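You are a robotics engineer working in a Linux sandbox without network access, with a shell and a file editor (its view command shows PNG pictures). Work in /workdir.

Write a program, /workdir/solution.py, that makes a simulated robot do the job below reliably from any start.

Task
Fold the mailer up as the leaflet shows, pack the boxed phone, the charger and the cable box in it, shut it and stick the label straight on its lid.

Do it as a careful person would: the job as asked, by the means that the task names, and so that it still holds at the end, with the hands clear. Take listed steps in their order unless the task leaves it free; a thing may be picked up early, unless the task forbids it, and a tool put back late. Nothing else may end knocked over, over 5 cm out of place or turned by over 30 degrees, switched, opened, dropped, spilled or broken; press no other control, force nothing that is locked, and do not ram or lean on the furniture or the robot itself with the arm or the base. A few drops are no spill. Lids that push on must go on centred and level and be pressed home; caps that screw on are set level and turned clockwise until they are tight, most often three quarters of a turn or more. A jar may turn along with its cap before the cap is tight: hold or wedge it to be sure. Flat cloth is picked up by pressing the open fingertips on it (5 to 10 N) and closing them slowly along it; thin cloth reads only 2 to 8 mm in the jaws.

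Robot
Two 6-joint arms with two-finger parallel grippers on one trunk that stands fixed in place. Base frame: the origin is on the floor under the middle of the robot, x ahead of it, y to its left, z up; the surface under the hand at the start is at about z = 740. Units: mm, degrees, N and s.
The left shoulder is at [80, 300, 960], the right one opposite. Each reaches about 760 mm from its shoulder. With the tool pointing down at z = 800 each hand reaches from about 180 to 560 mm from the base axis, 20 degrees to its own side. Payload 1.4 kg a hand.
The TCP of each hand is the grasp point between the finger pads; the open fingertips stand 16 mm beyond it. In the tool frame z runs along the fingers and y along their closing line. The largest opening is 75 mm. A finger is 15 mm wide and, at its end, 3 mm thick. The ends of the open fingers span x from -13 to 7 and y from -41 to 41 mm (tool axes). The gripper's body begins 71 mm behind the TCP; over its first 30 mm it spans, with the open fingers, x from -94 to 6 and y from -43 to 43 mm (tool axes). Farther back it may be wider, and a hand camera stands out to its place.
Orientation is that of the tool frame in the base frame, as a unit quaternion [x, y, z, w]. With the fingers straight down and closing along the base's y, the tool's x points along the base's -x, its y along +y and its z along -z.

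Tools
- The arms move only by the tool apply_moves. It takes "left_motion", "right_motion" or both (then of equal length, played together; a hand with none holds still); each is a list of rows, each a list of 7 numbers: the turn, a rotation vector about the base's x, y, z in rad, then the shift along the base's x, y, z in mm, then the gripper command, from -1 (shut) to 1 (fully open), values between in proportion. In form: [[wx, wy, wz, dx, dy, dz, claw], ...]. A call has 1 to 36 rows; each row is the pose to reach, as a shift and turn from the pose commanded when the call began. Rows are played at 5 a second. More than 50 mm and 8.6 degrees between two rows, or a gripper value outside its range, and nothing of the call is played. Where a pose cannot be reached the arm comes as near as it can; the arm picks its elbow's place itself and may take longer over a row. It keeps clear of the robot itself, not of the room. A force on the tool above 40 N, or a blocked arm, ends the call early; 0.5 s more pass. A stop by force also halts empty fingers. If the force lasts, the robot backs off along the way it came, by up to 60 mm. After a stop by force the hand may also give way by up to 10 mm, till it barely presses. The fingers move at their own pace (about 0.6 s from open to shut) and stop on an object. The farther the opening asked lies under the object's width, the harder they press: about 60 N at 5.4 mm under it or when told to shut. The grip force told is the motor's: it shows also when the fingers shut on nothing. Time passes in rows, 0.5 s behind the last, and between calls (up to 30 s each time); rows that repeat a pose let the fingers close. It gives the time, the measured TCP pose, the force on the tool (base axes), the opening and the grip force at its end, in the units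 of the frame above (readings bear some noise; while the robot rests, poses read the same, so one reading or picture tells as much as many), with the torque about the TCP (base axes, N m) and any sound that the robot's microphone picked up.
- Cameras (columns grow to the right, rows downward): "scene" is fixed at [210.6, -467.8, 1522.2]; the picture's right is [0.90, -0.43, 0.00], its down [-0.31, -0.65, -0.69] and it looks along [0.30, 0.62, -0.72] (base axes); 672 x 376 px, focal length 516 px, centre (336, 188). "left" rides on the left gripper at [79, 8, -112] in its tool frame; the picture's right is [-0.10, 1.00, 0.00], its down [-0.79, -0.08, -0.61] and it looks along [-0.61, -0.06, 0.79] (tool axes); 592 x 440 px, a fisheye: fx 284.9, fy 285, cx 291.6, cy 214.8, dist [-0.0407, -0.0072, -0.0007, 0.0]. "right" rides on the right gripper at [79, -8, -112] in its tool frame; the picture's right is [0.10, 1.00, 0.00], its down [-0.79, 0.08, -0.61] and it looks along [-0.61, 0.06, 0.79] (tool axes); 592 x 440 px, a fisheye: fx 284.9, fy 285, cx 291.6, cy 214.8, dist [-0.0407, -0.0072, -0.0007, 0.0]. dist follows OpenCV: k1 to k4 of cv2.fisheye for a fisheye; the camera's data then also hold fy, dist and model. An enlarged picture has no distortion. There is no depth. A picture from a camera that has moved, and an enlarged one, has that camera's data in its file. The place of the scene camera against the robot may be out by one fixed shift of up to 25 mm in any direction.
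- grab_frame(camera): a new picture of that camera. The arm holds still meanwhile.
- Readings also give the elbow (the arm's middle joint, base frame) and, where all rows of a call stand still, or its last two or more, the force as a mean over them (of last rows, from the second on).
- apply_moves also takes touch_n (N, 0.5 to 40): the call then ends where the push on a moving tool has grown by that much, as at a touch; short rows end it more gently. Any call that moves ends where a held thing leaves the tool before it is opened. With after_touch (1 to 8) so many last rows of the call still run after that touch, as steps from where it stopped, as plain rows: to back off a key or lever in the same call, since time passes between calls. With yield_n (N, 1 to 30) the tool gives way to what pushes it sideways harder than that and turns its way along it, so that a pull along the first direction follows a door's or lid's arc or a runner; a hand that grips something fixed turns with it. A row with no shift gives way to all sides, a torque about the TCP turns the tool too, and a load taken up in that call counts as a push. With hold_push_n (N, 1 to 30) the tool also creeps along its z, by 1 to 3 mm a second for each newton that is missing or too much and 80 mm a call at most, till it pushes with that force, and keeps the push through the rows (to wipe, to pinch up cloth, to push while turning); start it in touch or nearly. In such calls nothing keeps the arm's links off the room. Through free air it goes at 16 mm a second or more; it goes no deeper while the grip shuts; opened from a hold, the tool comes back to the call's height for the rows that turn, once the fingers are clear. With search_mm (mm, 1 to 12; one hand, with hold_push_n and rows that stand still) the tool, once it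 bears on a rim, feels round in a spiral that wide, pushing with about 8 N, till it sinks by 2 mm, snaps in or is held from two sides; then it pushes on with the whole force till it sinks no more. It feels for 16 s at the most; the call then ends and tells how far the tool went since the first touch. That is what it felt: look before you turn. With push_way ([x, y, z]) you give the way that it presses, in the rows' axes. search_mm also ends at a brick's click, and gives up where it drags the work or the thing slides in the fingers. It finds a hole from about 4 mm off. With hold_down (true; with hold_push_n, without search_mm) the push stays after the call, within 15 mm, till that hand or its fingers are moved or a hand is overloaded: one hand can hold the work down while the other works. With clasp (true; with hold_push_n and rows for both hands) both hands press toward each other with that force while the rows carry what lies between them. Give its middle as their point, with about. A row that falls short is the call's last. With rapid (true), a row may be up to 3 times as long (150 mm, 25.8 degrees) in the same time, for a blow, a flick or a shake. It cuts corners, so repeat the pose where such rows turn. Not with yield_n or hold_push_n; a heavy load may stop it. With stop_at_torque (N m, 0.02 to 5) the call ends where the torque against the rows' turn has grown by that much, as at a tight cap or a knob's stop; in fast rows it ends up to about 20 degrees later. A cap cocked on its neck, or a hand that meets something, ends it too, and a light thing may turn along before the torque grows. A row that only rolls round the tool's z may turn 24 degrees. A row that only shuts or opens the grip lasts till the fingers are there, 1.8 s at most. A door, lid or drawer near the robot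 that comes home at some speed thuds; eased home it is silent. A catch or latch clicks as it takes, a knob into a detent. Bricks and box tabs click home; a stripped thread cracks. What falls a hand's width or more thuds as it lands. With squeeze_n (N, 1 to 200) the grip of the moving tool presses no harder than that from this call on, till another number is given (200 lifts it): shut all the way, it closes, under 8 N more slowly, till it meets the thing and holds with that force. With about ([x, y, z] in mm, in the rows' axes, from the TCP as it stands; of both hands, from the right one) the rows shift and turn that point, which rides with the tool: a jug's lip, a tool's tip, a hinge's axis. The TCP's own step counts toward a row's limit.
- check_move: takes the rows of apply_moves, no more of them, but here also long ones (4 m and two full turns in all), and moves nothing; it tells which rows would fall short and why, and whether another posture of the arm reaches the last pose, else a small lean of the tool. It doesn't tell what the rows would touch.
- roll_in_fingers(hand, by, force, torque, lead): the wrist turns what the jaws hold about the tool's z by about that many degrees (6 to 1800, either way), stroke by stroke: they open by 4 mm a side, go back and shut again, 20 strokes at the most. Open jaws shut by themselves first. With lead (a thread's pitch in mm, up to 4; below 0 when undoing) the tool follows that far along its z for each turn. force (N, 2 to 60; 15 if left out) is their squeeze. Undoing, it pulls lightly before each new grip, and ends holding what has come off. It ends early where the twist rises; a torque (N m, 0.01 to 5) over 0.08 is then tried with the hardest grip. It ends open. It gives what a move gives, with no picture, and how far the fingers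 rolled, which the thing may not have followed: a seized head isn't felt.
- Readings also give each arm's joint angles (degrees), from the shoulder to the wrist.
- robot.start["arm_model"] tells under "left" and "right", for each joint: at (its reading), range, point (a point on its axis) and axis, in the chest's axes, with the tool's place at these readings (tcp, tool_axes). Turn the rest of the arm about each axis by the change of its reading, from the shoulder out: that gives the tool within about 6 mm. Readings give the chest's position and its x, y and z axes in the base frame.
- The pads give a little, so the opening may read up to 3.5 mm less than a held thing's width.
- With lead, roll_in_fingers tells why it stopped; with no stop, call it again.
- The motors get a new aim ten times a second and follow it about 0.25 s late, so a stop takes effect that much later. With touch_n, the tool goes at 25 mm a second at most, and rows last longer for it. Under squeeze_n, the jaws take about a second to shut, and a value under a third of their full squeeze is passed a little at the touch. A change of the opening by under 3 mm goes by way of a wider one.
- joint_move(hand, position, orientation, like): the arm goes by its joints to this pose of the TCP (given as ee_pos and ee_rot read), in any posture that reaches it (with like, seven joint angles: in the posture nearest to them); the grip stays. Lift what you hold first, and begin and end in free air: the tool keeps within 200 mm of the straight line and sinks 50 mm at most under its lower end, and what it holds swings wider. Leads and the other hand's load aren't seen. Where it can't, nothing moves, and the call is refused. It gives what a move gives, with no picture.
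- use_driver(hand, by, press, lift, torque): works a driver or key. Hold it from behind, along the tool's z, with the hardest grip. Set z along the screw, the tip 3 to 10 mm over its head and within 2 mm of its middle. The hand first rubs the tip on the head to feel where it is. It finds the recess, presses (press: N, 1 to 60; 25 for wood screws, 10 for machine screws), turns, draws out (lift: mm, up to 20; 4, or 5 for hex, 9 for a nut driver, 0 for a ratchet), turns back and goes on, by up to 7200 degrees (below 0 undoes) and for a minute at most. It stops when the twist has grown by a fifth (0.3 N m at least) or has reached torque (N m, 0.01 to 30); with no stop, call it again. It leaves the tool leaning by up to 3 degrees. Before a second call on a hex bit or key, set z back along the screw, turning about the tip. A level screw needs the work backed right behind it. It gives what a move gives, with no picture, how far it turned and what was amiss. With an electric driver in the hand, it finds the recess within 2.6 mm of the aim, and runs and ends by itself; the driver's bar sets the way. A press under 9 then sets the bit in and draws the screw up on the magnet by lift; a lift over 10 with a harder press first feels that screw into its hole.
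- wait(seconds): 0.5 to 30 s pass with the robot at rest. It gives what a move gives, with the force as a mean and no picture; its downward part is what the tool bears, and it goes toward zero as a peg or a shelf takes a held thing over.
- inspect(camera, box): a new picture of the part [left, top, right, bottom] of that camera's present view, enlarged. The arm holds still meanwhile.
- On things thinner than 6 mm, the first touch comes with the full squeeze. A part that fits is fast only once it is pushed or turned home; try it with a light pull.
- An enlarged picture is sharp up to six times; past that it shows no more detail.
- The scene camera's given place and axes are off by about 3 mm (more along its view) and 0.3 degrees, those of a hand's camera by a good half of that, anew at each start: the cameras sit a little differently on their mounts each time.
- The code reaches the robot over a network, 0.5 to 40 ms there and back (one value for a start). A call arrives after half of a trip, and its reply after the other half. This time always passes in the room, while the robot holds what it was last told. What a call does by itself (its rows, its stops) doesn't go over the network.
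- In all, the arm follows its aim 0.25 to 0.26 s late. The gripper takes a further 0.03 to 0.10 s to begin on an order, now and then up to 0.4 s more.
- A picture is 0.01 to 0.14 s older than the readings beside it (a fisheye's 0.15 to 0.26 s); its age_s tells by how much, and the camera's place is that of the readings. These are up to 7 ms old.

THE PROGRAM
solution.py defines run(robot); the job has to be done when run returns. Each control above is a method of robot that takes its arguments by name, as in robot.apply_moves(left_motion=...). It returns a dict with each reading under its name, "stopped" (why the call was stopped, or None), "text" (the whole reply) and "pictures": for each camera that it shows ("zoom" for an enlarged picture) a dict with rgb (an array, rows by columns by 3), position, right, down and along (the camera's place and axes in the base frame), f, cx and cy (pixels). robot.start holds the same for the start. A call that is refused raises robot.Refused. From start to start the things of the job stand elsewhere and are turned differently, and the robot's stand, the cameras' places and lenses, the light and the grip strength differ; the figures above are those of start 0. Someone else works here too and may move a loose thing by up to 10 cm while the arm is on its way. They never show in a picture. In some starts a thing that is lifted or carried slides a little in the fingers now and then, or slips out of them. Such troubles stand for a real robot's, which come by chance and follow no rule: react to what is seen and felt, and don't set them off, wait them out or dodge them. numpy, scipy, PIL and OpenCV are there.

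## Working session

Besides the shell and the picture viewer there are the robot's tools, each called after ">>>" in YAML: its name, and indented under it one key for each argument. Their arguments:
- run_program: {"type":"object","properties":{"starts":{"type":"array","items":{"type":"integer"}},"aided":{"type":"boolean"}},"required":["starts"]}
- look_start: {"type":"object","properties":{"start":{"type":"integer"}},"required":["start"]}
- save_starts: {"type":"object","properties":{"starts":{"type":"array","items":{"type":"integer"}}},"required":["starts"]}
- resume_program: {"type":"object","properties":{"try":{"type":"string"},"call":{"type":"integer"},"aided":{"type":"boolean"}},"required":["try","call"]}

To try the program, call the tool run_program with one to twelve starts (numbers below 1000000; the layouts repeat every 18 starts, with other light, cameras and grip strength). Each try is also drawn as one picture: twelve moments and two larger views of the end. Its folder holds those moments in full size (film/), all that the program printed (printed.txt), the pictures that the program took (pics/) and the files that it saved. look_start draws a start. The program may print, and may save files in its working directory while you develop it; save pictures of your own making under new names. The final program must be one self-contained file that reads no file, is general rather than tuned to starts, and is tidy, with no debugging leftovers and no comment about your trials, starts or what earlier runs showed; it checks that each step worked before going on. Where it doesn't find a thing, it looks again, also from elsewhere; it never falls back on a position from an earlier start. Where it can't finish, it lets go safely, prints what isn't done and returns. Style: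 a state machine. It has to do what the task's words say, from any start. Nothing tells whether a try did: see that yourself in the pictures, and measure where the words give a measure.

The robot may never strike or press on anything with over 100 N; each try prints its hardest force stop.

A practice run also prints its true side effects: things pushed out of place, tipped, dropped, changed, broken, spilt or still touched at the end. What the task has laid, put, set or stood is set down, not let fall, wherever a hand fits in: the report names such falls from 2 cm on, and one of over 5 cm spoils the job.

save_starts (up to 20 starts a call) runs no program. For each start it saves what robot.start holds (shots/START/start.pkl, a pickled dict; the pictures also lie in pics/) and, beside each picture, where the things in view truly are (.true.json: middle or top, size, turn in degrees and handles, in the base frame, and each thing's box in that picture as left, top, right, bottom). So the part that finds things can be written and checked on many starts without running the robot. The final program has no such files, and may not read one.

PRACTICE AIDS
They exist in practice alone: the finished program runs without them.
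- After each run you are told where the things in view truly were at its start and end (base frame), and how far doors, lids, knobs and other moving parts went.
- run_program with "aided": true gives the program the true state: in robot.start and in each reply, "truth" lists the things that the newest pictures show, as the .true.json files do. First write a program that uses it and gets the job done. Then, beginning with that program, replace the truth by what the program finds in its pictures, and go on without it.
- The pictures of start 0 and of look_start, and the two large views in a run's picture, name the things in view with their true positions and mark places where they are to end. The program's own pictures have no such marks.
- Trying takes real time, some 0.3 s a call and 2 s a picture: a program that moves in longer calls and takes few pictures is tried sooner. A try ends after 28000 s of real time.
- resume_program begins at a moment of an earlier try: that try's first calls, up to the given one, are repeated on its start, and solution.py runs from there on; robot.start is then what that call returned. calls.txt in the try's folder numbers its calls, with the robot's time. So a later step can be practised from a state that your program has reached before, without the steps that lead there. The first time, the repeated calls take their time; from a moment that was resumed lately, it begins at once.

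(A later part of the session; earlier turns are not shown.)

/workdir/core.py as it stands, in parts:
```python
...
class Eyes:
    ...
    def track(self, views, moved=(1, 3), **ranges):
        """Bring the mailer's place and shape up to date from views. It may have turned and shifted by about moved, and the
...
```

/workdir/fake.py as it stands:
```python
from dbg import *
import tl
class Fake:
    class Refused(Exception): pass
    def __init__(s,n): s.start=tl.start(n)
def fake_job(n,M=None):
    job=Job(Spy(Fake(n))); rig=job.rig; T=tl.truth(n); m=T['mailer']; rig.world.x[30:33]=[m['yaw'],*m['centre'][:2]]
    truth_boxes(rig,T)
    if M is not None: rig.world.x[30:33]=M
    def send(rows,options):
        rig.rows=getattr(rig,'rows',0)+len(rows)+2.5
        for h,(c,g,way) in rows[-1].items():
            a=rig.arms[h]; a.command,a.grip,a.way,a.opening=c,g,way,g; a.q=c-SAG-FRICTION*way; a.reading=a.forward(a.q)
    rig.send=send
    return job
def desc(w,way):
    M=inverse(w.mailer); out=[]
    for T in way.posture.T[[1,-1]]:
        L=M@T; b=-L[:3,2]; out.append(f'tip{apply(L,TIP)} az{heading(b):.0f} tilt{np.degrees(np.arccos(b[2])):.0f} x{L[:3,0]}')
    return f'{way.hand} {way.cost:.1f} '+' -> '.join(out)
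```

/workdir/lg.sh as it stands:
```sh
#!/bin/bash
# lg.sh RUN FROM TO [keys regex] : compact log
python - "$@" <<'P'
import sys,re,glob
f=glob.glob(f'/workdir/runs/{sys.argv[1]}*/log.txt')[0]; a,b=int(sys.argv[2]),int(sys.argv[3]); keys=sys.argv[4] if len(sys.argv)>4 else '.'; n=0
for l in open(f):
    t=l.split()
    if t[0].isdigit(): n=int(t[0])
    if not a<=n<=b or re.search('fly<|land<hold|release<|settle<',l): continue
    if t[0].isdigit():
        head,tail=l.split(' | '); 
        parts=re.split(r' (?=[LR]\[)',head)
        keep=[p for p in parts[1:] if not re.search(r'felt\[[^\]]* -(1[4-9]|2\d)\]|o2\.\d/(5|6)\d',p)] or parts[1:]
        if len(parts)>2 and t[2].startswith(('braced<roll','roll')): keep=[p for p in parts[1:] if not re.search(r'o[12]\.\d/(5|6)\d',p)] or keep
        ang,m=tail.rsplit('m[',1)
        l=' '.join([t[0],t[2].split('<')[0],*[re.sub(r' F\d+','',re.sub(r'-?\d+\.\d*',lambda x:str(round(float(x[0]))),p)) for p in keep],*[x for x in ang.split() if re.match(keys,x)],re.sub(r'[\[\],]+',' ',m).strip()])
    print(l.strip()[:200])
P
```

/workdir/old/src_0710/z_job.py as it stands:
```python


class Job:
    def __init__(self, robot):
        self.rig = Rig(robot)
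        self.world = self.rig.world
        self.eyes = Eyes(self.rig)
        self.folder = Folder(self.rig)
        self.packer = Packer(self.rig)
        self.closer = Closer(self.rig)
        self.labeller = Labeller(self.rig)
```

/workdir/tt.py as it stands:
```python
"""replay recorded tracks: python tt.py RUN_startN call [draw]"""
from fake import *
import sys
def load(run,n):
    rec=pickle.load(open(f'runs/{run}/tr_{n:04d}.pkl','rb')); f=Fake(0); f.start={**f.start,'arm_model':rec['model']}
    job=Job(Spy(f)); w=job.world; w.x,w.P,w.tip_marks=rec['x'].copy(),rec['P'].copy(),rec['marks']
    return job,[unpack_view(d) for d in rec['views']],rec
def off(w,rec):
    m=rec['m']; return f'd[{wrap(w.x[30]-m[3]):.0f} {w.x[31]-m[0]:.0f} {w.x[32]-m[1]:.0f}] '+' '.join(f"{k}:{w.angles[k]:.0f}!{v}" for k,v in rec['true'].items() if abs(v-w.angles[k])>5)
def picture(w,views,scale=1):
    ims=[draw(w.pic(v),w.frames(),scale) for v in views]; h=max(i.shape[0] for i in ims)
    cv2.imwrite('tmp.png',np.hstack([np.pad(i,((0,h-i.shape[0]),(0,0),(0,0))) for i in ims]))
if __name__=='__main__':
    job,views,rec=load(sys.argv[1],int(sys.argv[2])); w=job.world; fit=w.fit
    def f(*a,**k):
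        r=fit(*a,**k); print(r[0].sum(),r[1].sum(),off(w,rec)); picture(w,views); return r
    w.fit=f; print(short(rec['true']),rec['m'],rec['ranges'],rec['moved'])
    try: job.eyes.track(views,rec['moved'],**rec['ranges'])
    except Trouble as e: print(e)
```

```bash
cd /workdir
./lg.sh 086_start4 38 57 'flap|lid|back' | cut -c1-150; echo; ./lg.sh 086_start14 151 168 'flap|lid|back' | cut -c1-170; echo; ./lg.sh 086_start1 171 184 'flap|lid|back' | cut -c1-250
```

```text
40 land R[48 252 -2] e[0 -1 1] felt[0 1 -18] o66/0 flap=6 272  -47 -96  0
41 prise R[48 252 -2] e[0 -1 1] felt[0 1 -19] o59/12 flap=6 275  -48 -96  0
43 prise R[47 242 22] e[0 0 0] felt[0 2 -3] o48/0 flap=25 270  -47 -96  0
44 let_go R[53 192 60] e[1 -8 -9] felt[0 1 0] o71/0 flap=25 266  -46 -97  0
===== look
track 47  477/499 d[1 3 -1]
===== raise_back
track 50  263/269 d[1 2 -1]
51 hold L[-103 10 21] e[2 5 1] felt[1 1 -1] flap=25 266  -46 -97  0
track 55  169/209 d[1 5 -5]
57 push R[32 284 3] e[0 0 0] felt[1 0 -1] flap=25 265  -46 -97  0

track 152  183/234 d[0 -12 10]
153 hold R[61 -27 21] e[0 3 2] felt[-1 0 -1] flap=28 back=62 404  -6 -89  0
track 157  137/212 d[1 -9 10]
158 crimp L[-41 76 166] e[8 13 13] felt[-1 -1 -3] o24/1 flap=29 lid=2 back=77 404  -6 -89  0
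159 crimp L[-40 79 167] e[9 17 14] felt[-1 -2 -2] o2/51 R[58 -39 -3] e[-2 -5 -4] felt[2 1 -16] flap=13 lid=2 back=80 404  -6 -89  0
160 braced L[-44 -49 133] e[5 -61 -13] felt[-2 3 -11] o2/51 R[59 -37 -3] e[-1 -4 -4] felt[1 3 -17] flap=-38 lid=2 back=126 404  -6 -89  0
163 crimp L[-82 -83 75] e[-33 -63 -48] felt[-3 0 -11] o2/51 flap=-67 lid=20 back=140 421  32 -89  0
165 crimp L[-42 92 163] e[7 16 11] felt[-1 -2 -2] o2/51 flap=-54 lid=11 back=120 526  -6 -87  5
166 crimp L[-59 108 234] e[0 4 4] felt[0 -1 -1] o75/0 flap=-34 lid=9 back=83 518  -2 -80  0
===== look
track 169  388/523 d[1 -14 11] flap:36!-34 lid:-12!9
===== raise_front

track 172  242/285 d[-2 2 -7]
173 hold L[-60 14 22] e[0 1 3] felt[0 1 -1] back=63 flap=26 371  -73 -87  0
track 177  226/304 d[-2 0 -9]
178 crimp R[36 64 143] e[0 1 -2 ] felt[1 0 1] o24/0 flap=26 lid=2 back=82 373  -74 -87  0
179 crimp L[-68 12 0] e[-4 0 0] felt[0 -1 -18] R[35 64 146] e[-1 1 1] felt[0 0 0] o2/51 flap=4 lid=5 back=85 373  -74 -87  0
180 braced L[-68 12 0] e[-4 0 1] felt[-1 1 -18] R[37 3 135] e[1 -11 -3] felt[1 -4 -7] o2/51 flap=2 lid=-14 back=118 373  -74 -87  0
TEXT 181 ['left hand out of reach, approached as far as the arm can: row 9 (row 9: the arm would meet the other arm; short by 15.0 mm and 1.0 degrees)']
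TEXT 182 ['left hand out of reach, approached as far as the arm can: row 1 (row 1: the arm would meet the other arm; short by 20.0 mm and 3.0 degrees)']
TEXT 183 ['left hand out of reach, approached as far as the arm can: row 2 (row 2: the arm would meet the other arm; short by 24.0 mm and 2.0 degrees)']
183 let_go L[-70 10 11] e[0 0 0] felt[0 0 0] flap=2 lid=-14 back=118 373  -74 -87  0
===== look
track 186 FAILED 45/680 d[-73 -71 1] wingL:0!-14 lid:1!27 flap:25!3 back:62!85
```

```bash
cd /workdir; wc -l src/*.py dbg.py; cat src/z_job.py
```

```text
   305 src/a_geom.py
    96 src/b_arm.py
   187 src/c_room.py
   284 src/d_world.py
   303 src/e_rig.py
   271 src/f_eyes.py
   459 src/g_fold.py
    54 src/h_pack.py
   120 src/i_shut.py
    97 src/j_label.py
   132 src/k_move.py
   339 src/z_job.py
   251 dbg.py
  2898 total

# ---------------------------------------------------------------- the job

def on_bench(middle, spread):
    """How ill places suit work that wants the mailer square, lid away from the robot, about so far ahead."""
    return lambda yaw, x, y: (wrap(yaw + 90) / 7) ** 2 + ((x - middle) / spread) ** 2 + (y / 130) ** 2


def beside_end(end):
    """Points that the hands need free to fold an end of the mailer."""
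    return [(SIGN[end] * u, v, 0) for u, v in ((245, -5), (160, 95), (160, -95))]


def nearest_turn(G, like):
    """The pose G of a box or, if that is more like another pose, G turned by half a turn."""
    return G if G[:3, 0] @ like[:3, 0] > 0 else G @ pose((0, 0, 0), yaw_turn(180))


def flap_at_hand(yaw, x, y):
    """How ill places suit the raising of the back wall by the flap."""
    flap_x, flap_y = x - 255 * np.sin(np.radians(yaw)), y + 255 * np.cos(np.radians(yaw))
    far = np.hypot(flap_x - 80, np.abs(flap_y) - 300)
    return (np.maximum(far - 480, 0) / 25) ** 2 + (np.maximum(310 - flap_x, 0) / 15) ** 2 + (np.maximum(x - 480, 0) / 30) ** 2


class Job:
    """The state machine. The state follows from how the mailer is seen to be; each state works, and then the mailer is
    looked at again. A state that fails lets go, and comes round again if it is still needed."""

    TRIES = 4

    def __init__(self, robot):
        self.rig = Rig(robot)
        self.world = self.rig.world
        self.eyes = Eyes(self.rig)
        self.mover = Mover(self.rig, self.eyes)
        self.folder = Closer(self.rig)
        self.packer = Packer(self.rig)
        self.labeller = Labeller(self.rig)
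        self.done = set()
        self.tries = collections.Counter()
        self.unsure = None                                  # ranges of the hinges that have been worked on since the last look

    def state(self):
        angles = self.world.angles
        if "survey" not in self.done:
            return ("survey",)
        if self.unsure is not None:
            return ("look",)
        open_ends = [end for end in SIGN if angles["outer" + end] < 80 or angles["top" + end] + angles["inner" + end] < 160]
        if len(open_ends) == 2:
            if angles["back"] < 45:
                return ("raise_back",) if angles["flap"] + 3 * angles["back"] > 14 else ("lift_flap",)
            if angles["front"] < 9:
                return ("lift_front",)
            if angles["back"] < 76:
                return ("crimp_back",)
            if angles["front"] < 76:
                return ("raise_front",)
        if open_ends:
            return "make_side", min(open_ends, key=self.cramped)
        for name in GOODS:
            if name not in self.done:
                return "pack", name
        if angles["back"] + angles["lid"] < 172:
            for end in SIGN:
                if angles["wing" + end] < 82:
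                    return "fold_wing", end
            return ("bend_flap",) if angles["flap"] < 52 else ("shut",)
        return None if "label" in self.done else ("stick_label",)

    def run(self):
        while (state := self.state()) and self.tries[state] < self.TRIES:
            self.tries[state] += 1
            self.step(*state)
        self.let_go()
        for hand in HANDS:
            with contextlib.suppress(Trouble, self.rig.robot.Refused):
                self.rig.park(hand)
        print(f"Not done: the job ends at the step {' '.join(state)}." if state else "The job is done.")

    def step(self, name, *arguments):
        try:
            getattr(self, name)(*arguments)
        except (Trouble, self.rig.robot.Refused) as trouble:
            print(f"{' '.join((name, *arguments))}: {trouble}")
            self.let_go()
            self.unsure = self.unsure or {}

    def let_go(self):
        """Take both hands off whatever they touch, and back along their fingers."""
        rig = self.rig
        for hand in sorted(HANDS, key=lambda hand: hand == self.folder.holding):
            arm, now = rig.arms[hand], Stop(self.world.tool(hand))
            with contextlib.suppress(Trouble, rig.robot.Refused):
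                if arm.load:
                    self.packer.set_down(hand)
                elif hand in rig.busy or rig.posture(hand).from_cloud(card_cloud(self.world.frames()))[0] < 12 or now.T[2, 3] < self.world.table + 50:
                    grip = min(arm.opening + 22, 75) * (arm.opening > 1)
                    rig.go(hand, [shifted(now, 0, grip), shifted(shifted(now, 5 * UP), 60, grip)], 70, squeeze_n=200)
        rig.busy.clear()
        self.folder.holding = None

    def arranged(self, plan, unfit, room):
        """Slide the mailer to where plan() gives a low cost, unless it is there; returns what else plan gives."""
        world, loose = self.world, [name for name in GOODS if name not in self.done]
        for _ in range(8):
            here, found = world.place, []
            for route in itertools.islice(self.mover.routes(unfit, loose, room), 7):
                world.x[30:33] = route[-1]
                cost, *ways = plan()
                world.x[30:33] = here
                found.append((cost + 3 * len(found), route, ways))
                if min(item[0] for item in found) < 22 + 6 * len(found):
                    break
            cost, route, ways = min(found, key=lambda item: item[0], default=(np.inf, None, None))
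            if cost >= PROHIBITIVE:
                raise Trouble("there is no place with room for this")
            if len(route) == 1:
                return ways
            self.mover.slide(route)
        raise Trouble("the mailer does not get to its place")

    def approach(self, way):
        """Take a hand to the start of its way, and look at the mailer from there."""
        before = self.world.mailer
        self.rig.travel(way.hand, way.build()[:len(way.stops)])
        self.eyes.track([self.rig.view(way.hand)])
        if np.any(np.array(gap(before, self.world.mailer)) > (25, 8)):
            raise Trouble("the mailer has been moved")

    # ------------------------------------------------------------ the states

    def survey(self):
        eyes = self.eyes
        views = eyes.look_round(50.0 * (self.tries["survey",] > 1))
        eyes.find_blank(views)
        missing = [name for name in GOODS if not eyes.find_good(views, name) and name not in self.rig.boxes]
        if not eyes.find_label(views) and "label" not in self.rig.boxes:
            missing.append("label")
        eyes.find_room(views)
        if missing:
            raise Trouble("not found: " + ", ".join(missing))
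        self.done.add("survey")

    def look(self):
        again = self.tries["look",] - 1
        self.eyes.review(vec(3, 10) * (1 + again), HANDS[again % 2:][:1] if again else HANDS, **self.unsure)
        self.unsure, self.tries["look",] = None, 0

    def lift(self, name, plan, last):
        """Prise a panel up a little, so that a finger gets under its edge."""
        for tilt in (15, last)[int(self.world.angles[name] > 3):]:
            way = plan(tilt)
            if way.cost >= PROHIBITIVE:
                raise Trouble(f"the {name} is out of reach")
            self.approach(way)
            self.unsure = {name: (0, 39)}
            self.folder.prise(way, name, 2 if tilt < 20 else 5)
            self.world.expect(name, crease_rest(1.05 * tilt) + 2, 4)
            self.world.loosen(2, 7)

    def back_plan(self):
        plan = self.folder.push_plan("back", "flap", ((-52, 280), (52, 280)), 118, 24, {"lid": 12, "flap": 6}, preload=4.5)
        return self.folder.two_handed(*plan)

    def lift_flap(self):
        def prising(tilt):
            return self.folder.prise_way("flap", [(-50, 50)], 51.7, 5, tilt)

        def plan():
            cost, flap = prising(48).cost, self.world.angles["flap"]
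            if cost < PROHIBITIVE:
                self.world.x[World.HINGE["flap"]] = 24
                cost += self.back_plan()[0]
                self.world.x[World.HINGE["flap"]] = flap
            return (cost,)
        self.arranged(plan, flap_at_hand, [(0, 290, 0)])
        self.lift("flap", prising, 48)

    def push_held(self, name, work, hold, seconds, **ranges):
        self.approach(hold)
        self.folder.hold(hold)
        self.approach(work)
        self.unsure = ranges
        self.folder.push(work, name, seconds)
        self.folder.release()

    def raise_back(self):
        work, hold = self.arranged(self.back_plan, flap_at_hand, [(0, 290, 0)])
        self.push_held("back", work, hold, 5, back=(0, 90), lid=(-6, 30), flap=(0, 48))

    def lift_front(self):
        def prising(tilt):
            return self.folder.prise_way("front", [(-80, -22), (22, 80)], 58.8, 5, tilt)
        self.arranged(lambda: (prising(38).cost,), on_bench(385, 16), [(0, -120, 0)])
        self.lift("front", prising, 38)

    def crimp_back(self):
        folder = self.folder
        work, hold = self.arranged(lambda: folder.two_handed(*folder.crimp_plan(146), held=(0, 5)), on_bench(380, 22), [(0, 150, 0)])
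        self.approach(hold)
        folder.hold(hold)
        self.approach(work)
        self.unsure = dict(back=(60, 96), lid=(-33, 21), flap=(-6, 39))
        folder.crimp(work, 8)

    def raise_front(self):
        def plan():
            pairs = []
            for hand, s in SIDE.items():
                pairs.append(self.folder.two_handed(*self.folder.push_plan("front", "front", ((50 * s, -116.3), (35 * s, -116.3)), 147, 15), [hand]))
                if pairs[-1][0] < 12:
                    break
            return min(pairs, key=lambda pair: pair[0])
        work, hold = self.arranged(plan, on_bench(390, 20), [(0, -140, 0)])
        self.push_held("front", work, hold, 8, front=(0, 99))

    def cramped(self, end):
        """What an end of the mailer lacks of room; an end that has been begun comes first."""
        lack = self.mover.hindrance(self.world.place[None], GOODS, beside_end(end))[1][0]
        return lack - self.world.angles["back ear" + end]

    def make_side(self, end):
        """While one hand holds the front wall, the other folds the ears of an end in and rolls the side over them."""
        folder, hand, world = self.folder, END_HAND[end], self.world

        def plan():
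            roll = folder.best_way(*folder.roll_plan(end), [hand])
            hold = folder.best_way(*folder.pinch_plan(end), [OTHER[hand]], lambda way: folder.crowding(roll, way), 30)
            cost = roll.cost + hold.cost + folder.crowding(roll, hold)
            for name in ("back ear" + end, "front ear" + end):
                if cost < PROHIBITIVE and world.angles[name] < 80:
                    cost += folder.ear_way(name, hold).cost / 2
            return cost, roll, hold
        roll, hold = self.arranged(plan, on_bench(380, 35), beside_end(end))
        self.approach(hold)
        folder.pinch(hold)
        for name, least, seconds in 2 * [("back ear" + end, 82, 6), ("front ear" + end, 82, 6)] + [("back", 84, 1)]:
            if world.angles[name] < least and world.angles["outer" + end] < 25:
                way = folder.ear_way(name, hold, end)
                if way.cost >= PROHIBITIVE:
                    raise Trouble(f"the {name} is out of reach")
                self.approach(way)
                self.unsure = {name: (0 if name != "back" else 72, 105)}
                folder.push(way, name, seconds)
                self.eyes.track([self.rig.view(hand), self.rig.close_up(world.mailer[:3, 3], 190)], **self.unsure)
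        self.approach(roll)
        self.unsure = {"outer" + end: (0, 93), "top" + end: (0, 96), "inner" + end: (0, 102)}
        folder.roll(roll, end)
        folder.release()

    def locate(self, name, views):
        """Find one of the goods, or the label, near where it was; if these views do not show it, look from elsewhere."""
        eyes, was = self.eyes, self.rig.boxes[name][0][:3, 3]
        for radius, hands in ((130, None), (130, HANDS), (400, HANDS[:1]), (400, HANDS[1:])):
            if hands:
                views = [eyes.lookout(was, hands), self.rig.view("scene")]
            if eyes.find_label(views, near=was[:2], radius=radius) if name == "label" else eyes.find_good(views, name, near=was[:2], radius=radius):
                return
        raise Trouble(f"the {name} is not to be seen")

    def reach_for(self, name, plan):
        """Take a hand to the start of the way that plan() gives for a thing, till the thing is seen where it was planned for."""
        self.locate(name, [])
        for _ in range(4):
            planned, way = self.rig.boxes[name][0], plan()
            if way.cost >= PROHIBITIVE:
                raise Trouble(f"the {name} is out of reach")
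            self.rig.travel(way.hand, way.stops)
            there = self.world.tool(way.hand)
            self.locate(name, [self.rig.view(way.hand)])
            self.rig.boxes[name] = nearest_turn(self.rig.boxes[name][0], planned), self.rig.boxes[name][1]
            if max(*gap(planned, self.rig.boxes[name][0]), gap(there, self.world.tool(way.hand))[0]) < 12:
                return way
        raise Trouble(f"the {name} does not stay in its place")

    def pack(self, name):
        rig, packer = self.rig, self.packer
        self.arranged(lambda: (packer.packing_way(name).cost,), on_bench(375, 45), [(0, 0, 0)])
        way = self.reach_for(name, lambda: packer.packing_way(name))
        packer.take(way, name)
        rig.travel(way.hand, [shifted(stop, 0, 0) for stop in way.build()[3:5]])
        self.eyes.track([rig.view(way.hand), rig.close_up(self.world.mailer[:3, 3], 190)])
        packer.put(way, name)
        self.done.add(name)

    def fold_wing(self, end):
        folder, hand, angles = self.folder, END_HAND[end], self.world.angles
        bend = 106 if angles["flap"] < 52 and max(angles["wing" + other] for other in SIGN if other != end) > 82 else None

        def plan():
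            work = folder.best_way(*folder.wing_plan(end), [hand], None, 100)
            hold = folder.best_way(*folder.clamp_plan(bend), [OTHER[hand]], lambda way: folder.crowding(work, way.part(0, 3)), 40)
            return work.cost + hold.cost + folder.crowding(work, hold.part(0, 3)), work, hold
        work, hold = self.arranged(plan, on_bench(365, 25), [(0, 110, 0)])
        self.approach(hold.part(0, 3))
        self.unsure = {"lid": (-33, 45), "flap": (0, 75), "wing" + end: (0, 105)}
        folder.pinch(hold)
        self.approach(work)
        folder.push(work, "wing" + end, 6)
        if bend:
            folder.bend(hold, 2)
        folder.release()

    def bend_flap(self):
        def plan():
            way = self.folder.best_way(*self.folder.clamp_plan(106), HANDS, None, 40)
            return way.cost, way
        way, = self.arranged(plan, on_bench(365, 25), [(0, 110, 0)])
        self.approach(way)
        self.unsure = dict(lid=(-33, 66), flap=(0, 75))
        self.folder.pinch(way)
        self.folder.bend(way, 2)

    def shut(self):
        folder = self.folder
        work, hold = self.arranged(lambda: folder.two_handed(*folder.tuck_plan(), HANDS, (4, None), folder.backstop_way), on_bench(370, 25), [(0, 90, 0)])
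        self.approach(work)
        self.unsure = dict(lid=(-24, 93), flap=(24, 99))
        folder.draw_lid(work)
        folder.back_up(hold)
        folder.tuck(work)
        folder.release()

    def stick_label(self):
        rig, labeller = self.rig, self.labeller
        self.arranged(lambda: (labeller.taking_way().cost,), on_bench(385, 60), [(0, 0, 0)])
        take = self.reach_for("label", labeller.taking_way)
        labeller.take(take)
        self.unsure = {}
        lay = take.then
        rig.travel(lay.hand, lay.stops)
        rig.busy.add(lay.hand)
        press = labeller.pressing_way([(0, 25)], [OTHER[lay.hand]], lambda way: labeller.crowding(way, lay.part(0, 4)))
        self.approach(press.part(0, 1))
        labeller.lay(lay, press)
        labeller.smooth()
        self.done.add("label")
```

```bash
cd /workdir; cat src/a_geom.py src/b_arm.py
```

```text
import collections
import contextlib
import itertools
import re

import cv2
import numpy as np
from scipy.optimize import nnls
from scipy.sparse import csgraph, csr_matrix
from scipy.spatial.transform import Rotation

HANDS = ("left", "right")
OTHER = {"left": "right", "right": "left"}
SIDE = {"left": 1, "right": -1}
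SIGN = {"L": -1, "R": 1}
UP = np.array([0.0, 0.0, 1.0])
DOWN = np.diag([-1.0, 1.0, -1.0])


# ---------------------------------------------------------------- geometry

def vec(*values):
    return np.array(values, float)


def unit(v):
    v = np.asarray(v, float)
    return v / (np.linalg.norm(v) + 1e-12)


def units(V):
    return V / (np.linalg.norm(V, axis=-1, keepdims=True) + 1e-12)


def cross(a, b):
    return np.stack([a[..., 1] * b[..., 2] - a[..., 2] * b[..., 1],
                     a[..., 2] * b[..., 0] - a[..., 0] * b[..., 2],
                     a[..., 0] * b[..., 1] - a[..., 1] * b[..., 0]], -1)


def turn(v):
    """Rotation matrix of a rotation vector in degrees."""
    return cv2.Rodrigues(np.radians(np.asarray(v, float)))[0]


def turn_of(R):
    """Rotation vector, in degrees, of a rotation matrix."""
    return np.degrees(Rotation.from_matrix(R).as_rotvec())


def yaw_turn(angle):
    return turn([0, 0, angle])


def wrap(angle, period=360.0):
    return (angle + period / 2) % period - period / 2


def polar(angle):
    return vec(np.cos(np.radians(angle)), np.sin(np.radians(angle)), 0)


def heading(v):
    return np.degrees(np.arctan2(v[1], v[0]))


def pose(p, R=None):
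    T = np.eye(4)
    T[:3, 3] = p
    if R is not None:
        T[:3, :3] = R
    return T


def place_of(T):
    """Yaw, x and y of a pose."""
    return vec(heading(T[:3, 0]), *T[:2, 3])


def standing(place, z):
    return pose(vec(*place[1:], z), yaw_turn(place[0]))


def inverse(T):
    return pose(-T[:3, :3].T @ T[:3, 3], T[:3, :3].T)


def apply(T, P):
    return np.asarray(P, float) @ T[:3, :3].T + T[:3, 3]


def twist(x, centre):
    """Turn x[:3] (degrees) about centre, then shift x[3:]."""
    R = turn(x[:3])
    return pose(centre - R @ centre + x[3:6], R)


def blend(A, B, f):
    return pose(A[:3, 3] + (B[:3, 3] - A[:3, 3]) * f, turn(turn_of(B[:3, :3] @ A[:3, :3].T) * f) @ A[:3, :3])


def gap(A, B):
    """Distance and angle between two poses."""
    cosine = (np.sum(A[:3, :3] * B[:3, :3]) - 1) / 2
    return np.linalg.norm(A[:3, 3] - B[:3, 3]), np.degrees(np.arccos(np.clip(cosine, -1, 1)))


def axes(z, y):
    """Tool orientation with the fingers along z, closing as nearly along y as can be."""
    z = unit(z)
    y = unit(np.asarray(y, float) - z * (z @ y))
    return np.column_stack([cross(y, z), y, z])


def inside(poly, Q):
    a, b = poly[None], np.roll(poly, -1, 0)[None]
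    x, y = Q[:, None, 0], Q[:, None, 1]
    straddles = (a[..., 1] > y) != (b[..., 1] > y)
    left_of = x < (b[..., 0] - a[..., 0]) * (y - a[..., 1]) / (b[..., 1] - a[..., 1] + 1e-12) + a[..., 0]
    return (straddles & left_of).sum(1) % 2 == 1


def project(P, pic):
    d = np.atleast_2d(P) - pic["position"]
    x, y, z = d @ pic["right"], d @ pic["down"], d @ pic["along"]
    if "dist" in pic:
        r = np.hypot(x, y) + 1e-9
        t = np.minimum(np.arctan2(r, z), 1.7)
        scale = t * np.polyval([*pic["dist"][::-1], 1], t * t) / r
    else:
        scale = 1 / np.maximum(z, 1.0)
    return np.column_stack([pic["f"] * scale * x + pic["cx"], pic.get("fy", pic["f"]) * scale * y + pic["cy"]])


def rays(px, pic):
    px = np.atleast_2d(px).astype(float)
    x, y = (px[:, 0] - pic["cx"]) / pic["f"], (px[:, 1] - pic["cy"]) / pic.get("fy", pic["f"])
    z = np.ones_like(x)
    if "dist" in pic:
        r = t = np.hypot(x, y) + 1e-9
        for _ in range(8):
            t = np.minimum(r / np.polyval([*pic["dist"][::-1], 1], t * t), 1.7)
        x, y, z = x / r * np.sin(t), y / r * np.sin(t), np.cos(t)
    d = np.outer(x, pic["right"]) + np.outer(y, pic["down"]) + np.outer(z, pic["along"])
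    return d / np.linalg.norm(d, axis=1)[:, None]


def on_plane(px, pic, z):
    d = rays(px, pic)
    return pic["position"] + d * ((z - pic["position"][2]) / np.minimum(d[:, 2], -1e-3))[:, None]


def moved(pic, D):
    out = dict(pic, position=apply(D, pic["position"]))
    for key in ("right", "down", "along"):
        out[key] = D[:3, :3] @ pic[key]
    return out


# ---------------------------------------------------------------- the mailer's panels
# Mailer frame: u along the long side, v from the front wall toward the lid, w up; the origin is in the
# middle of the card's thickness. Hinge angles are 0 when flat and grow as a panel folds inward.

HALF_CARD = 1.5


def make_panels():
    def mirrored(half):
        return half + [(-u, v) for u, v in half[::-1]]

    def arc(centre, radius, first, last, count):
        return [tuple(centre + radius * polar(a)[:2]) for a in np.linspace(first, last, count)]

    table = {
        "base": (None, None, None, mirrored([(96.2, -57.5), (96.2, 57.5)])),
        "front": ("base", (0, -57.5), (0, -1), mirrored(arc((0, -116.3), 10.7, 90, 0, 4) + [(93, -116.3), (93, -57.5)])),
        "back": ("base", (0, 57.5), (0, 1), mirrored([(93, 57.5), (93, 116.6)])),
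        "lid": ("back", (0, 116.6), (0, 1), mirrored([(85.2, 116.6), (85.2, 228.3)])),
        "flap": ("lid", (0, 228.3), (0, 1), mirrored([(80.4, 228.3)] + arc((58.4, 258.2), 22, 0, 90, 5)))}
    ear = vec((93, 60.4), (142, 60.4), (146.3, 64.5), (146.3, 98.4), (121, 112), (93, 114))
    wing = vec((85.2, 119), (95.3, 120.6), (107.2, 127.8), (117.8, 138.4), (134.8, 165.2), (134.8, 203.7), (85.2, 220.8))
    inner = vec((162.1, 54.7), (218.8, 52), (218.8, 41), (220.9, 38.5), (220.9, 21.5), (218.8, 19))
    for end, s in (("R", 1), ("L", -1)):
        def strip(u0, v0, u1, v1):
            return [(s * u0, -v0), (s * u1, -v1), (s * u1, v1), (s * u0, v0)]
        table["front ear" + end] = ("front", (93 * s, 0), (s, 0), ear * (s, -1))
        table["back ear" + end] = ("back", (93 * s, 0), (s, 0), ear * (s, 1))
        table["wing" + end] = ("lid", (84.9 * s, 0), (s, 0), wing * (s, 1))
        table["outer" + end] = ("base", (96.2 * s, 0), (s, 0), strip(96.2, 58.5, 155.4, 58.5))
        table["top" + end] = ("outer" + end, (155.4 * s, 0), (s, 0), strip(155.4, 54.7, 162.1, 54.7))
        table["inner" + end] = ("top" + end, (162.1 * s, 0), (s, 0), np.concatenate([inner * (s, -1), inner[::-1] * (s, 1)]))
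    panels = {}
    for name, (parent, hinge, out, poly) in table.items():
        poly = np.array(poly, float)
        u, v = poly.T
        anticlockwise = (u * np.roll(v, -1) - v * np.roll(u, -1)).sum() > 0
        panels[name] = {"parent": parent, "poly": poly if anticlockwise else poly[::-1], "carries": []}
        if parent:
            panels[name].update(hinge=vec(*hinge, 0), out=vec(*out, 0), axis=cross(vec(*out, 0), UP))
    for k, name in enumerate(panels):
        while name:
            panels[name]["carries"].append(k)
            name = panels[name]["parent"]
    return panels


PANELS = make_panels()
NAMES = list(PANELS)
HINGES = NAMES[1:]
CUT, SLOT = -1, -2


def edge_samples(step=5.0):
    """Points along all cuts and creases: their panel, what lies across (a panel, CUT or SLOT), place, way out."""
    rows = []
    for k, name in enumerate(NAMES):
        poly = PANELS[name]["poly"]
        for a, b in zip(poly, np.roll(poly, -1, 0)):
            length = np.linalg.norm(b - a)
            out = vec(b[1] - a[1], a[0] - b[0]) / max(length, 1e-9)
            count = int(length / step + 0.25)
            for f in (np.arange(count) + 0.5) / max(count, 1):
                p = a + (b - a) * f
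                across = [j for j, n in enumerate(NAMES) if j != k and inside(PANELS[n]["poly"], p[None] + 0.7 * out)[0]]
                if not across or NAMES[across[0]] == PANELS[name]["parent"]:
                    rows.append((k, across[0] if across else CUT, *p, 0, *out, 0))
    for s in (1, -1):
        for v in (-39, -33, -27, -21, 21, 27, 33, 39):
            rows += [(0, SLOT, 87.3 * s, v, 0, s, 0, 0), (0, SLOT, 92 * s, v, 0, -s, 0, 0)]
    rows = np.array(rows)
    return rows[:, 0].astype(int), rows[:, 1].astype(int), rows[:, 2:5], rows[:, 5:8]


EDGE_PANEL, EDGE_ACROSS, EDGE_AT, EDGE_OUT = edge_samples()
AGAINST_ROOM, AGAINST_CARD, CREASE = 0, 1, 2


def panel_frames(T, angles):
    frames = {"base": T}
    for name in HINGES:
        panel = PANELS[name]
        R = turn(panel["axis"] * angles.get(name, 0.0))
        frames[name] = frames[panel["parent"]] @ pose(panel["hinge"] - R @ panel["hinge"], R)
    return frames


def cast(frames, eye, P):
    """For each panel, the fraction of the way from eye to P at which the ray meets it (inf: it misses)."""
    out = np.full((len(NAMES), len(P)), np.inf)
    for k, name in enumerate(NAMES):
        R, poly = frames[name][:3, :3], PANELS[name]["poly"]
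        e, d = (eye - frames[name][:3, 3]) @ R, (P - eye) @ R
        s = -e[2] / np.where(np.abs(d[:, 2]) < 1e-9, 1e-9, d[:, 2])
        Q = e[:2] + s[:, None] * d[:, :2]
        hit = (s > 0) & (Q >= poly.min(0)).all(1) & (Q <= poly.max(0)).all(1)
        if hit.any():
            hit[hit] = inside(poly, Q[hit])
        out[k, hit] = s[hit]
    return out


def visible_edges(frames, eye, panels=None):
    """Edge points seen from eye: their panel, place, way out across the line of sight, and kind."""
    pick = np.ones(len(EDGE_AT), bool) if panels is None else np.isin(EDGE_PANEL, panels)
    panel, across = EDGE_PANEL[pick], EDGE_ACROSS[pick]
    M = np.array([frames[name] for name in NAMES])
    R = M[panel, :3, :3]
    P = np.einsum("nij,nj->ni", R, EDGE_AT[pick]) + M[panel, :3, 3]
    out, normal = np.einsum("nij,nj->ni", R, EDGE_OUT[pick]), R[:, :, 2]
    distance = np.linalg.norm(eye - P, axis=1)
    sight = (eye - P) / distance[:, None]
    X = cross(cross(normal, out), sight)
    X *= (np.sign((X * out).sum(1)) / (np.linalg.norm(X, axis=1) + 1e-9))[:, None]
    normal2 = M[np.maximum(across, 0), :3, 2]
    facing, facing2, bend = (normal * sight).sum(1), (normal2 * sight).sum(1), (normal * normal2).sum(1)
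    rim = (across >= 0) & (facing * facing2 < 0)
    fold = (across >= 0) & ~rim
    mitre = np.where(facing > 0, np.maximum(1 + bend, 0.5), np.sqrt(2 + 2 * bend + 1e-6))
    lift = np.where(fold[:, None], (normal + normal2) / mitre[:, None], normal) * np.sign(facing)[:, None]
    Q = P + HALF_CARD * np.where(rim[:, None], X, lift)
    Q += X * (0.23 * (across < 0) * np.maximum((out * sight).sum(1), 0))[:, None]
    both = np.abs([facing, facing2])
    keep = (np.where(rim, both.max(0), np.where(fold, both.min(0), both[0])) > 0.12) & ~(fold & (bend > 0.8))
    panel, across, Q, X, fold, distance = (a[keep] for a in (panel, across, Q, X, fold, distance))
    count = len(Q)
    meets = cast(frames, eye, np.concatenate([Q + 2 * X, Q - X])).reshape(len(NAMES), 2, count)
    meets[panel, :, np.arange(count)] = np.inf
    meets[np.where(across >= 0, across, panel), :, np.arange(count)] = np.inf
    seen = ~((meets - 1) * distance < -4).any((0, 1))
    kind = np.where(fold, CREASE, np.where(np.isfinite(meets[:, 0]).any(0) & (across != SLOT), AGAINST_CARD, AGAINST_ROOM))
    return panel[seen], Q[seen], X[seen], kind[seen]


def gripper_hulls(opening):
    """Convex pieces of a gripper, in its tool frame."""
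    hulls = []
    for s in (1, -1):
        def section(z, x0, thick):
            return [(x, s * (opening / 2 + y), z) for x in (x0, 7) for y in (0, thick)]
        hulls += [section(16, -5, 2) + section(-9, -28, 5.5), section(-9, -28, 5.5) + section(-40, -57, 18),
                  section(-40, -57, 18) + section(-57, -94, 26) + section(-71, -94, 26)]
    hulls.append([(x, y, z) for x in (-94, 7) for y in (-46, 46) for z in (-66, -101)])
    hulls.append([(x, y, z) for x in (-75, -13) for y in (-31, 31) for z in (-101, -200)])
    return [np.array(h, float) for h in hulls]


# ---------------------------------------------------------------- the arms

JOINTS = [0, 1, 3, 4, 5, 6]
FRICTION = vec(0.38, 1.1, 0.97, 0.86, 0.72, 0.72)   # degrees by which a joint trails its command
SAG = vec(0, -0.11, -0.12, -0.07, 0, 0)             # degrees of command that the arm's weight takes
LASH = vec(0.15, 0.07, 0.06, 0.27, 0.25, 0.33)      # degrees by which a link trails its motor
STIFFNESS = vec(80, 80, 80, 10, 10, 10)             # N m per radian
TIP = vec(1, 0, 16)                                 # middle of the shut fingers' end, tool frame


def about(axis, degrees):
    """Rotation matrices about one of the three axes."""
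    angle = np.radians(degrees)
    i, j = (axis + 1) % 3, (axis + 2) % 3
    R = np.zeros(np.shape(angle) + (3, 3))
    R[..., axis, axis] = 1
    R[..., i, i] = R[..., j, j] = np.cos(angle)
    R[..., j, i] = np.sin(angle)
    R[..., i, j] = -R[..., j, i]
    return R


class Arm:
    """Kinematics of one arm, for one pose or arrays of them, with its readings and its commanded joint angles."""

    def __init__(self, start, hand):
        model = start["arm_model"][hand]
        self.hand = hand
        self.load = None                                    # what the hand carries: its pose in the tool frame, its half size
        self.low, self.high = np.array(model["range"], float)[JOINTS].T
        D, points, directions = pose(start["chest position"]), [], []
        for j in JOINTS:
            points.append(apply(D, model["point"][j]))
            directions.append(D[:3, :3] @ unit(model["axis"][j]))
            D = twist(np.concatenate([-directions[-1] * model["at"][j], np.zeros(3)]), points[-1]) @ D
        tool = D @ pose(model["tcp"], Rotation.from_matrix(np.array(model["tool_axes"]).T).as_matrix())
        wrist = vec(points[5][0], points[0][1], points[5][2])
        self.foot, self.signs, self.upright = points[0], (np.sign(directions[0][2]), np.sign(directions[4][0])), tool[:3, :3].round()
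        self.links = np.diff(points[:4] + [wrist], axis=0) * (1, 0, 1)
        self.wrist = (wrist - tool[:3, 3]) @ self.upright
        self.read(start)
        self.command = self.q.copy()
        self.way = np.zeros(6)
        self.grip = self.opening
        self.checks = 4                             # free moves that have confirmed the command since it was last in doubt

    def read(self, reply):
        self.reading = pose(reply[self.hand + "_ee_pos"], Rotation.from_quat(reply[self.hand + "_ee_rot"]).as_matrix())
        self.q = np.array(reply[self.hand + "_joint angles"], float)[JOINTS]
        self.opening, self.squeeze = reply[self.hand + "_opening"], reply[self.hand + "_gripper_force"]
        self.force = vec(*reply.get(self.hand + "_mean force", reply[self.hand + "_ft_force"]))

    def chain(self, q):
        """The tool's pose, a point on each joint's axis, and the turn of the link behind each joint."""
        turns = [about(2, self.signs[0] * q[..., 0])]
        for j, (axis, sign) in enumerate(((1, 1), (1, 1), (1, 1), (0, self.signs[1]), (1, 1))):
            turns.append(turns[-1] @ about(axis, sign * q[..., j + 1]))
        points = [np.broadcast_to(self.foot, q.shape[:-1] + (3,))]
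        for R, link in zip(turns, self.links):
            points.append(points[-1] + R @ link)
        T = np.zeros(q.shape[:-1] + (4, 4))
        T[..., :3, :3] = turns[-1] @ self.upright
        T[..., :3, 3] = points[-1] - T[..., :3, :3] @ self.wrist
        T[..., 3, 3] = 1
        return T, np.stack(points + points[-1:], -2), np.stack(turns, -3)

    def forward(self, q):
        return self.chain(q)[0]

    def jacobian(self, q, at):
        """Turn (degrees) and shift of the point at (mm) for a degree of each joint."""
        _, points, turns = self.chain(q)
        directions = turns[np.arange(6), :, [2, 1, 1, 1, 0, 1]] * vec(self.signs[0], 1, 1, 1, self.signs[1], 1)[:, None]
        return np.vstack([directions.T, np.radians(cross(directions, at - points)).T])

    def solve(self, T):
        """Joint angles, elbow up, for the poses T. Beyond its reach the arm is stretched."""
        w = T[..., :3, 3] + T[..., :3, :3] @ self.wrist - self.foot
        swing = np.degrees(np.arctan2(w[..., 1], w[..., 0]))
        N = about(2, -swing) @ T[..., :3, :3] @ self.upright.T
        s = self.signs[1]
        pitch = np.arctan2(s * N[..., 0, 1], s * N[..., 2, 1])
        roll = np.degrees(np.arctan2(s * N[..., 1, 0], -s * N[..., 1, 2]))
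        bend = np.degrees(np.arccos(np.clip(N[..., 1, 1], -1, 1)))
        (ahead, _, above), upper, fore, hand = self.links[0], *np.linalg.norm(self.links[1:], axis=1)
        r, h = np.hypot(w[..., 0], w[..., 1]) - ahead - hand * np.sin(pitch), w[..., 2] - above - hand * np.cos(pitch)
        elbow = np.arccos(np.clip((r * r + h * h - upper ** 2 - fore ** 2) / (2 * upper * fore), -1, 1))
        shoulder = np.degrees(np.arctan2(r, h) - np.arctan2(fore * np.sin(elbow), upper + fore * np.cos(elbow)))
        elbow = np.degrees(elbow - np.arctan2(self.links[2, 0], self.links[2, 2]))
        return np.stack([self.signs[0] * swing, shoulder, elbow, wrap(np.degrees(pitch) - shoulder - elbow), bend, roll], -1)

    def margin(self, q):
        """Degrees left to the nearest joint limit; a stretched elbow and a locked wrist count as limits."""
        low, high = np.maximum(self.low, (-180, -180, 24, -180, 15, -180)), np.minimum(self.high, (180, 180, 180, 180, 165, 180))
        return np.minimum(q - low, high - q).min(-1)
```

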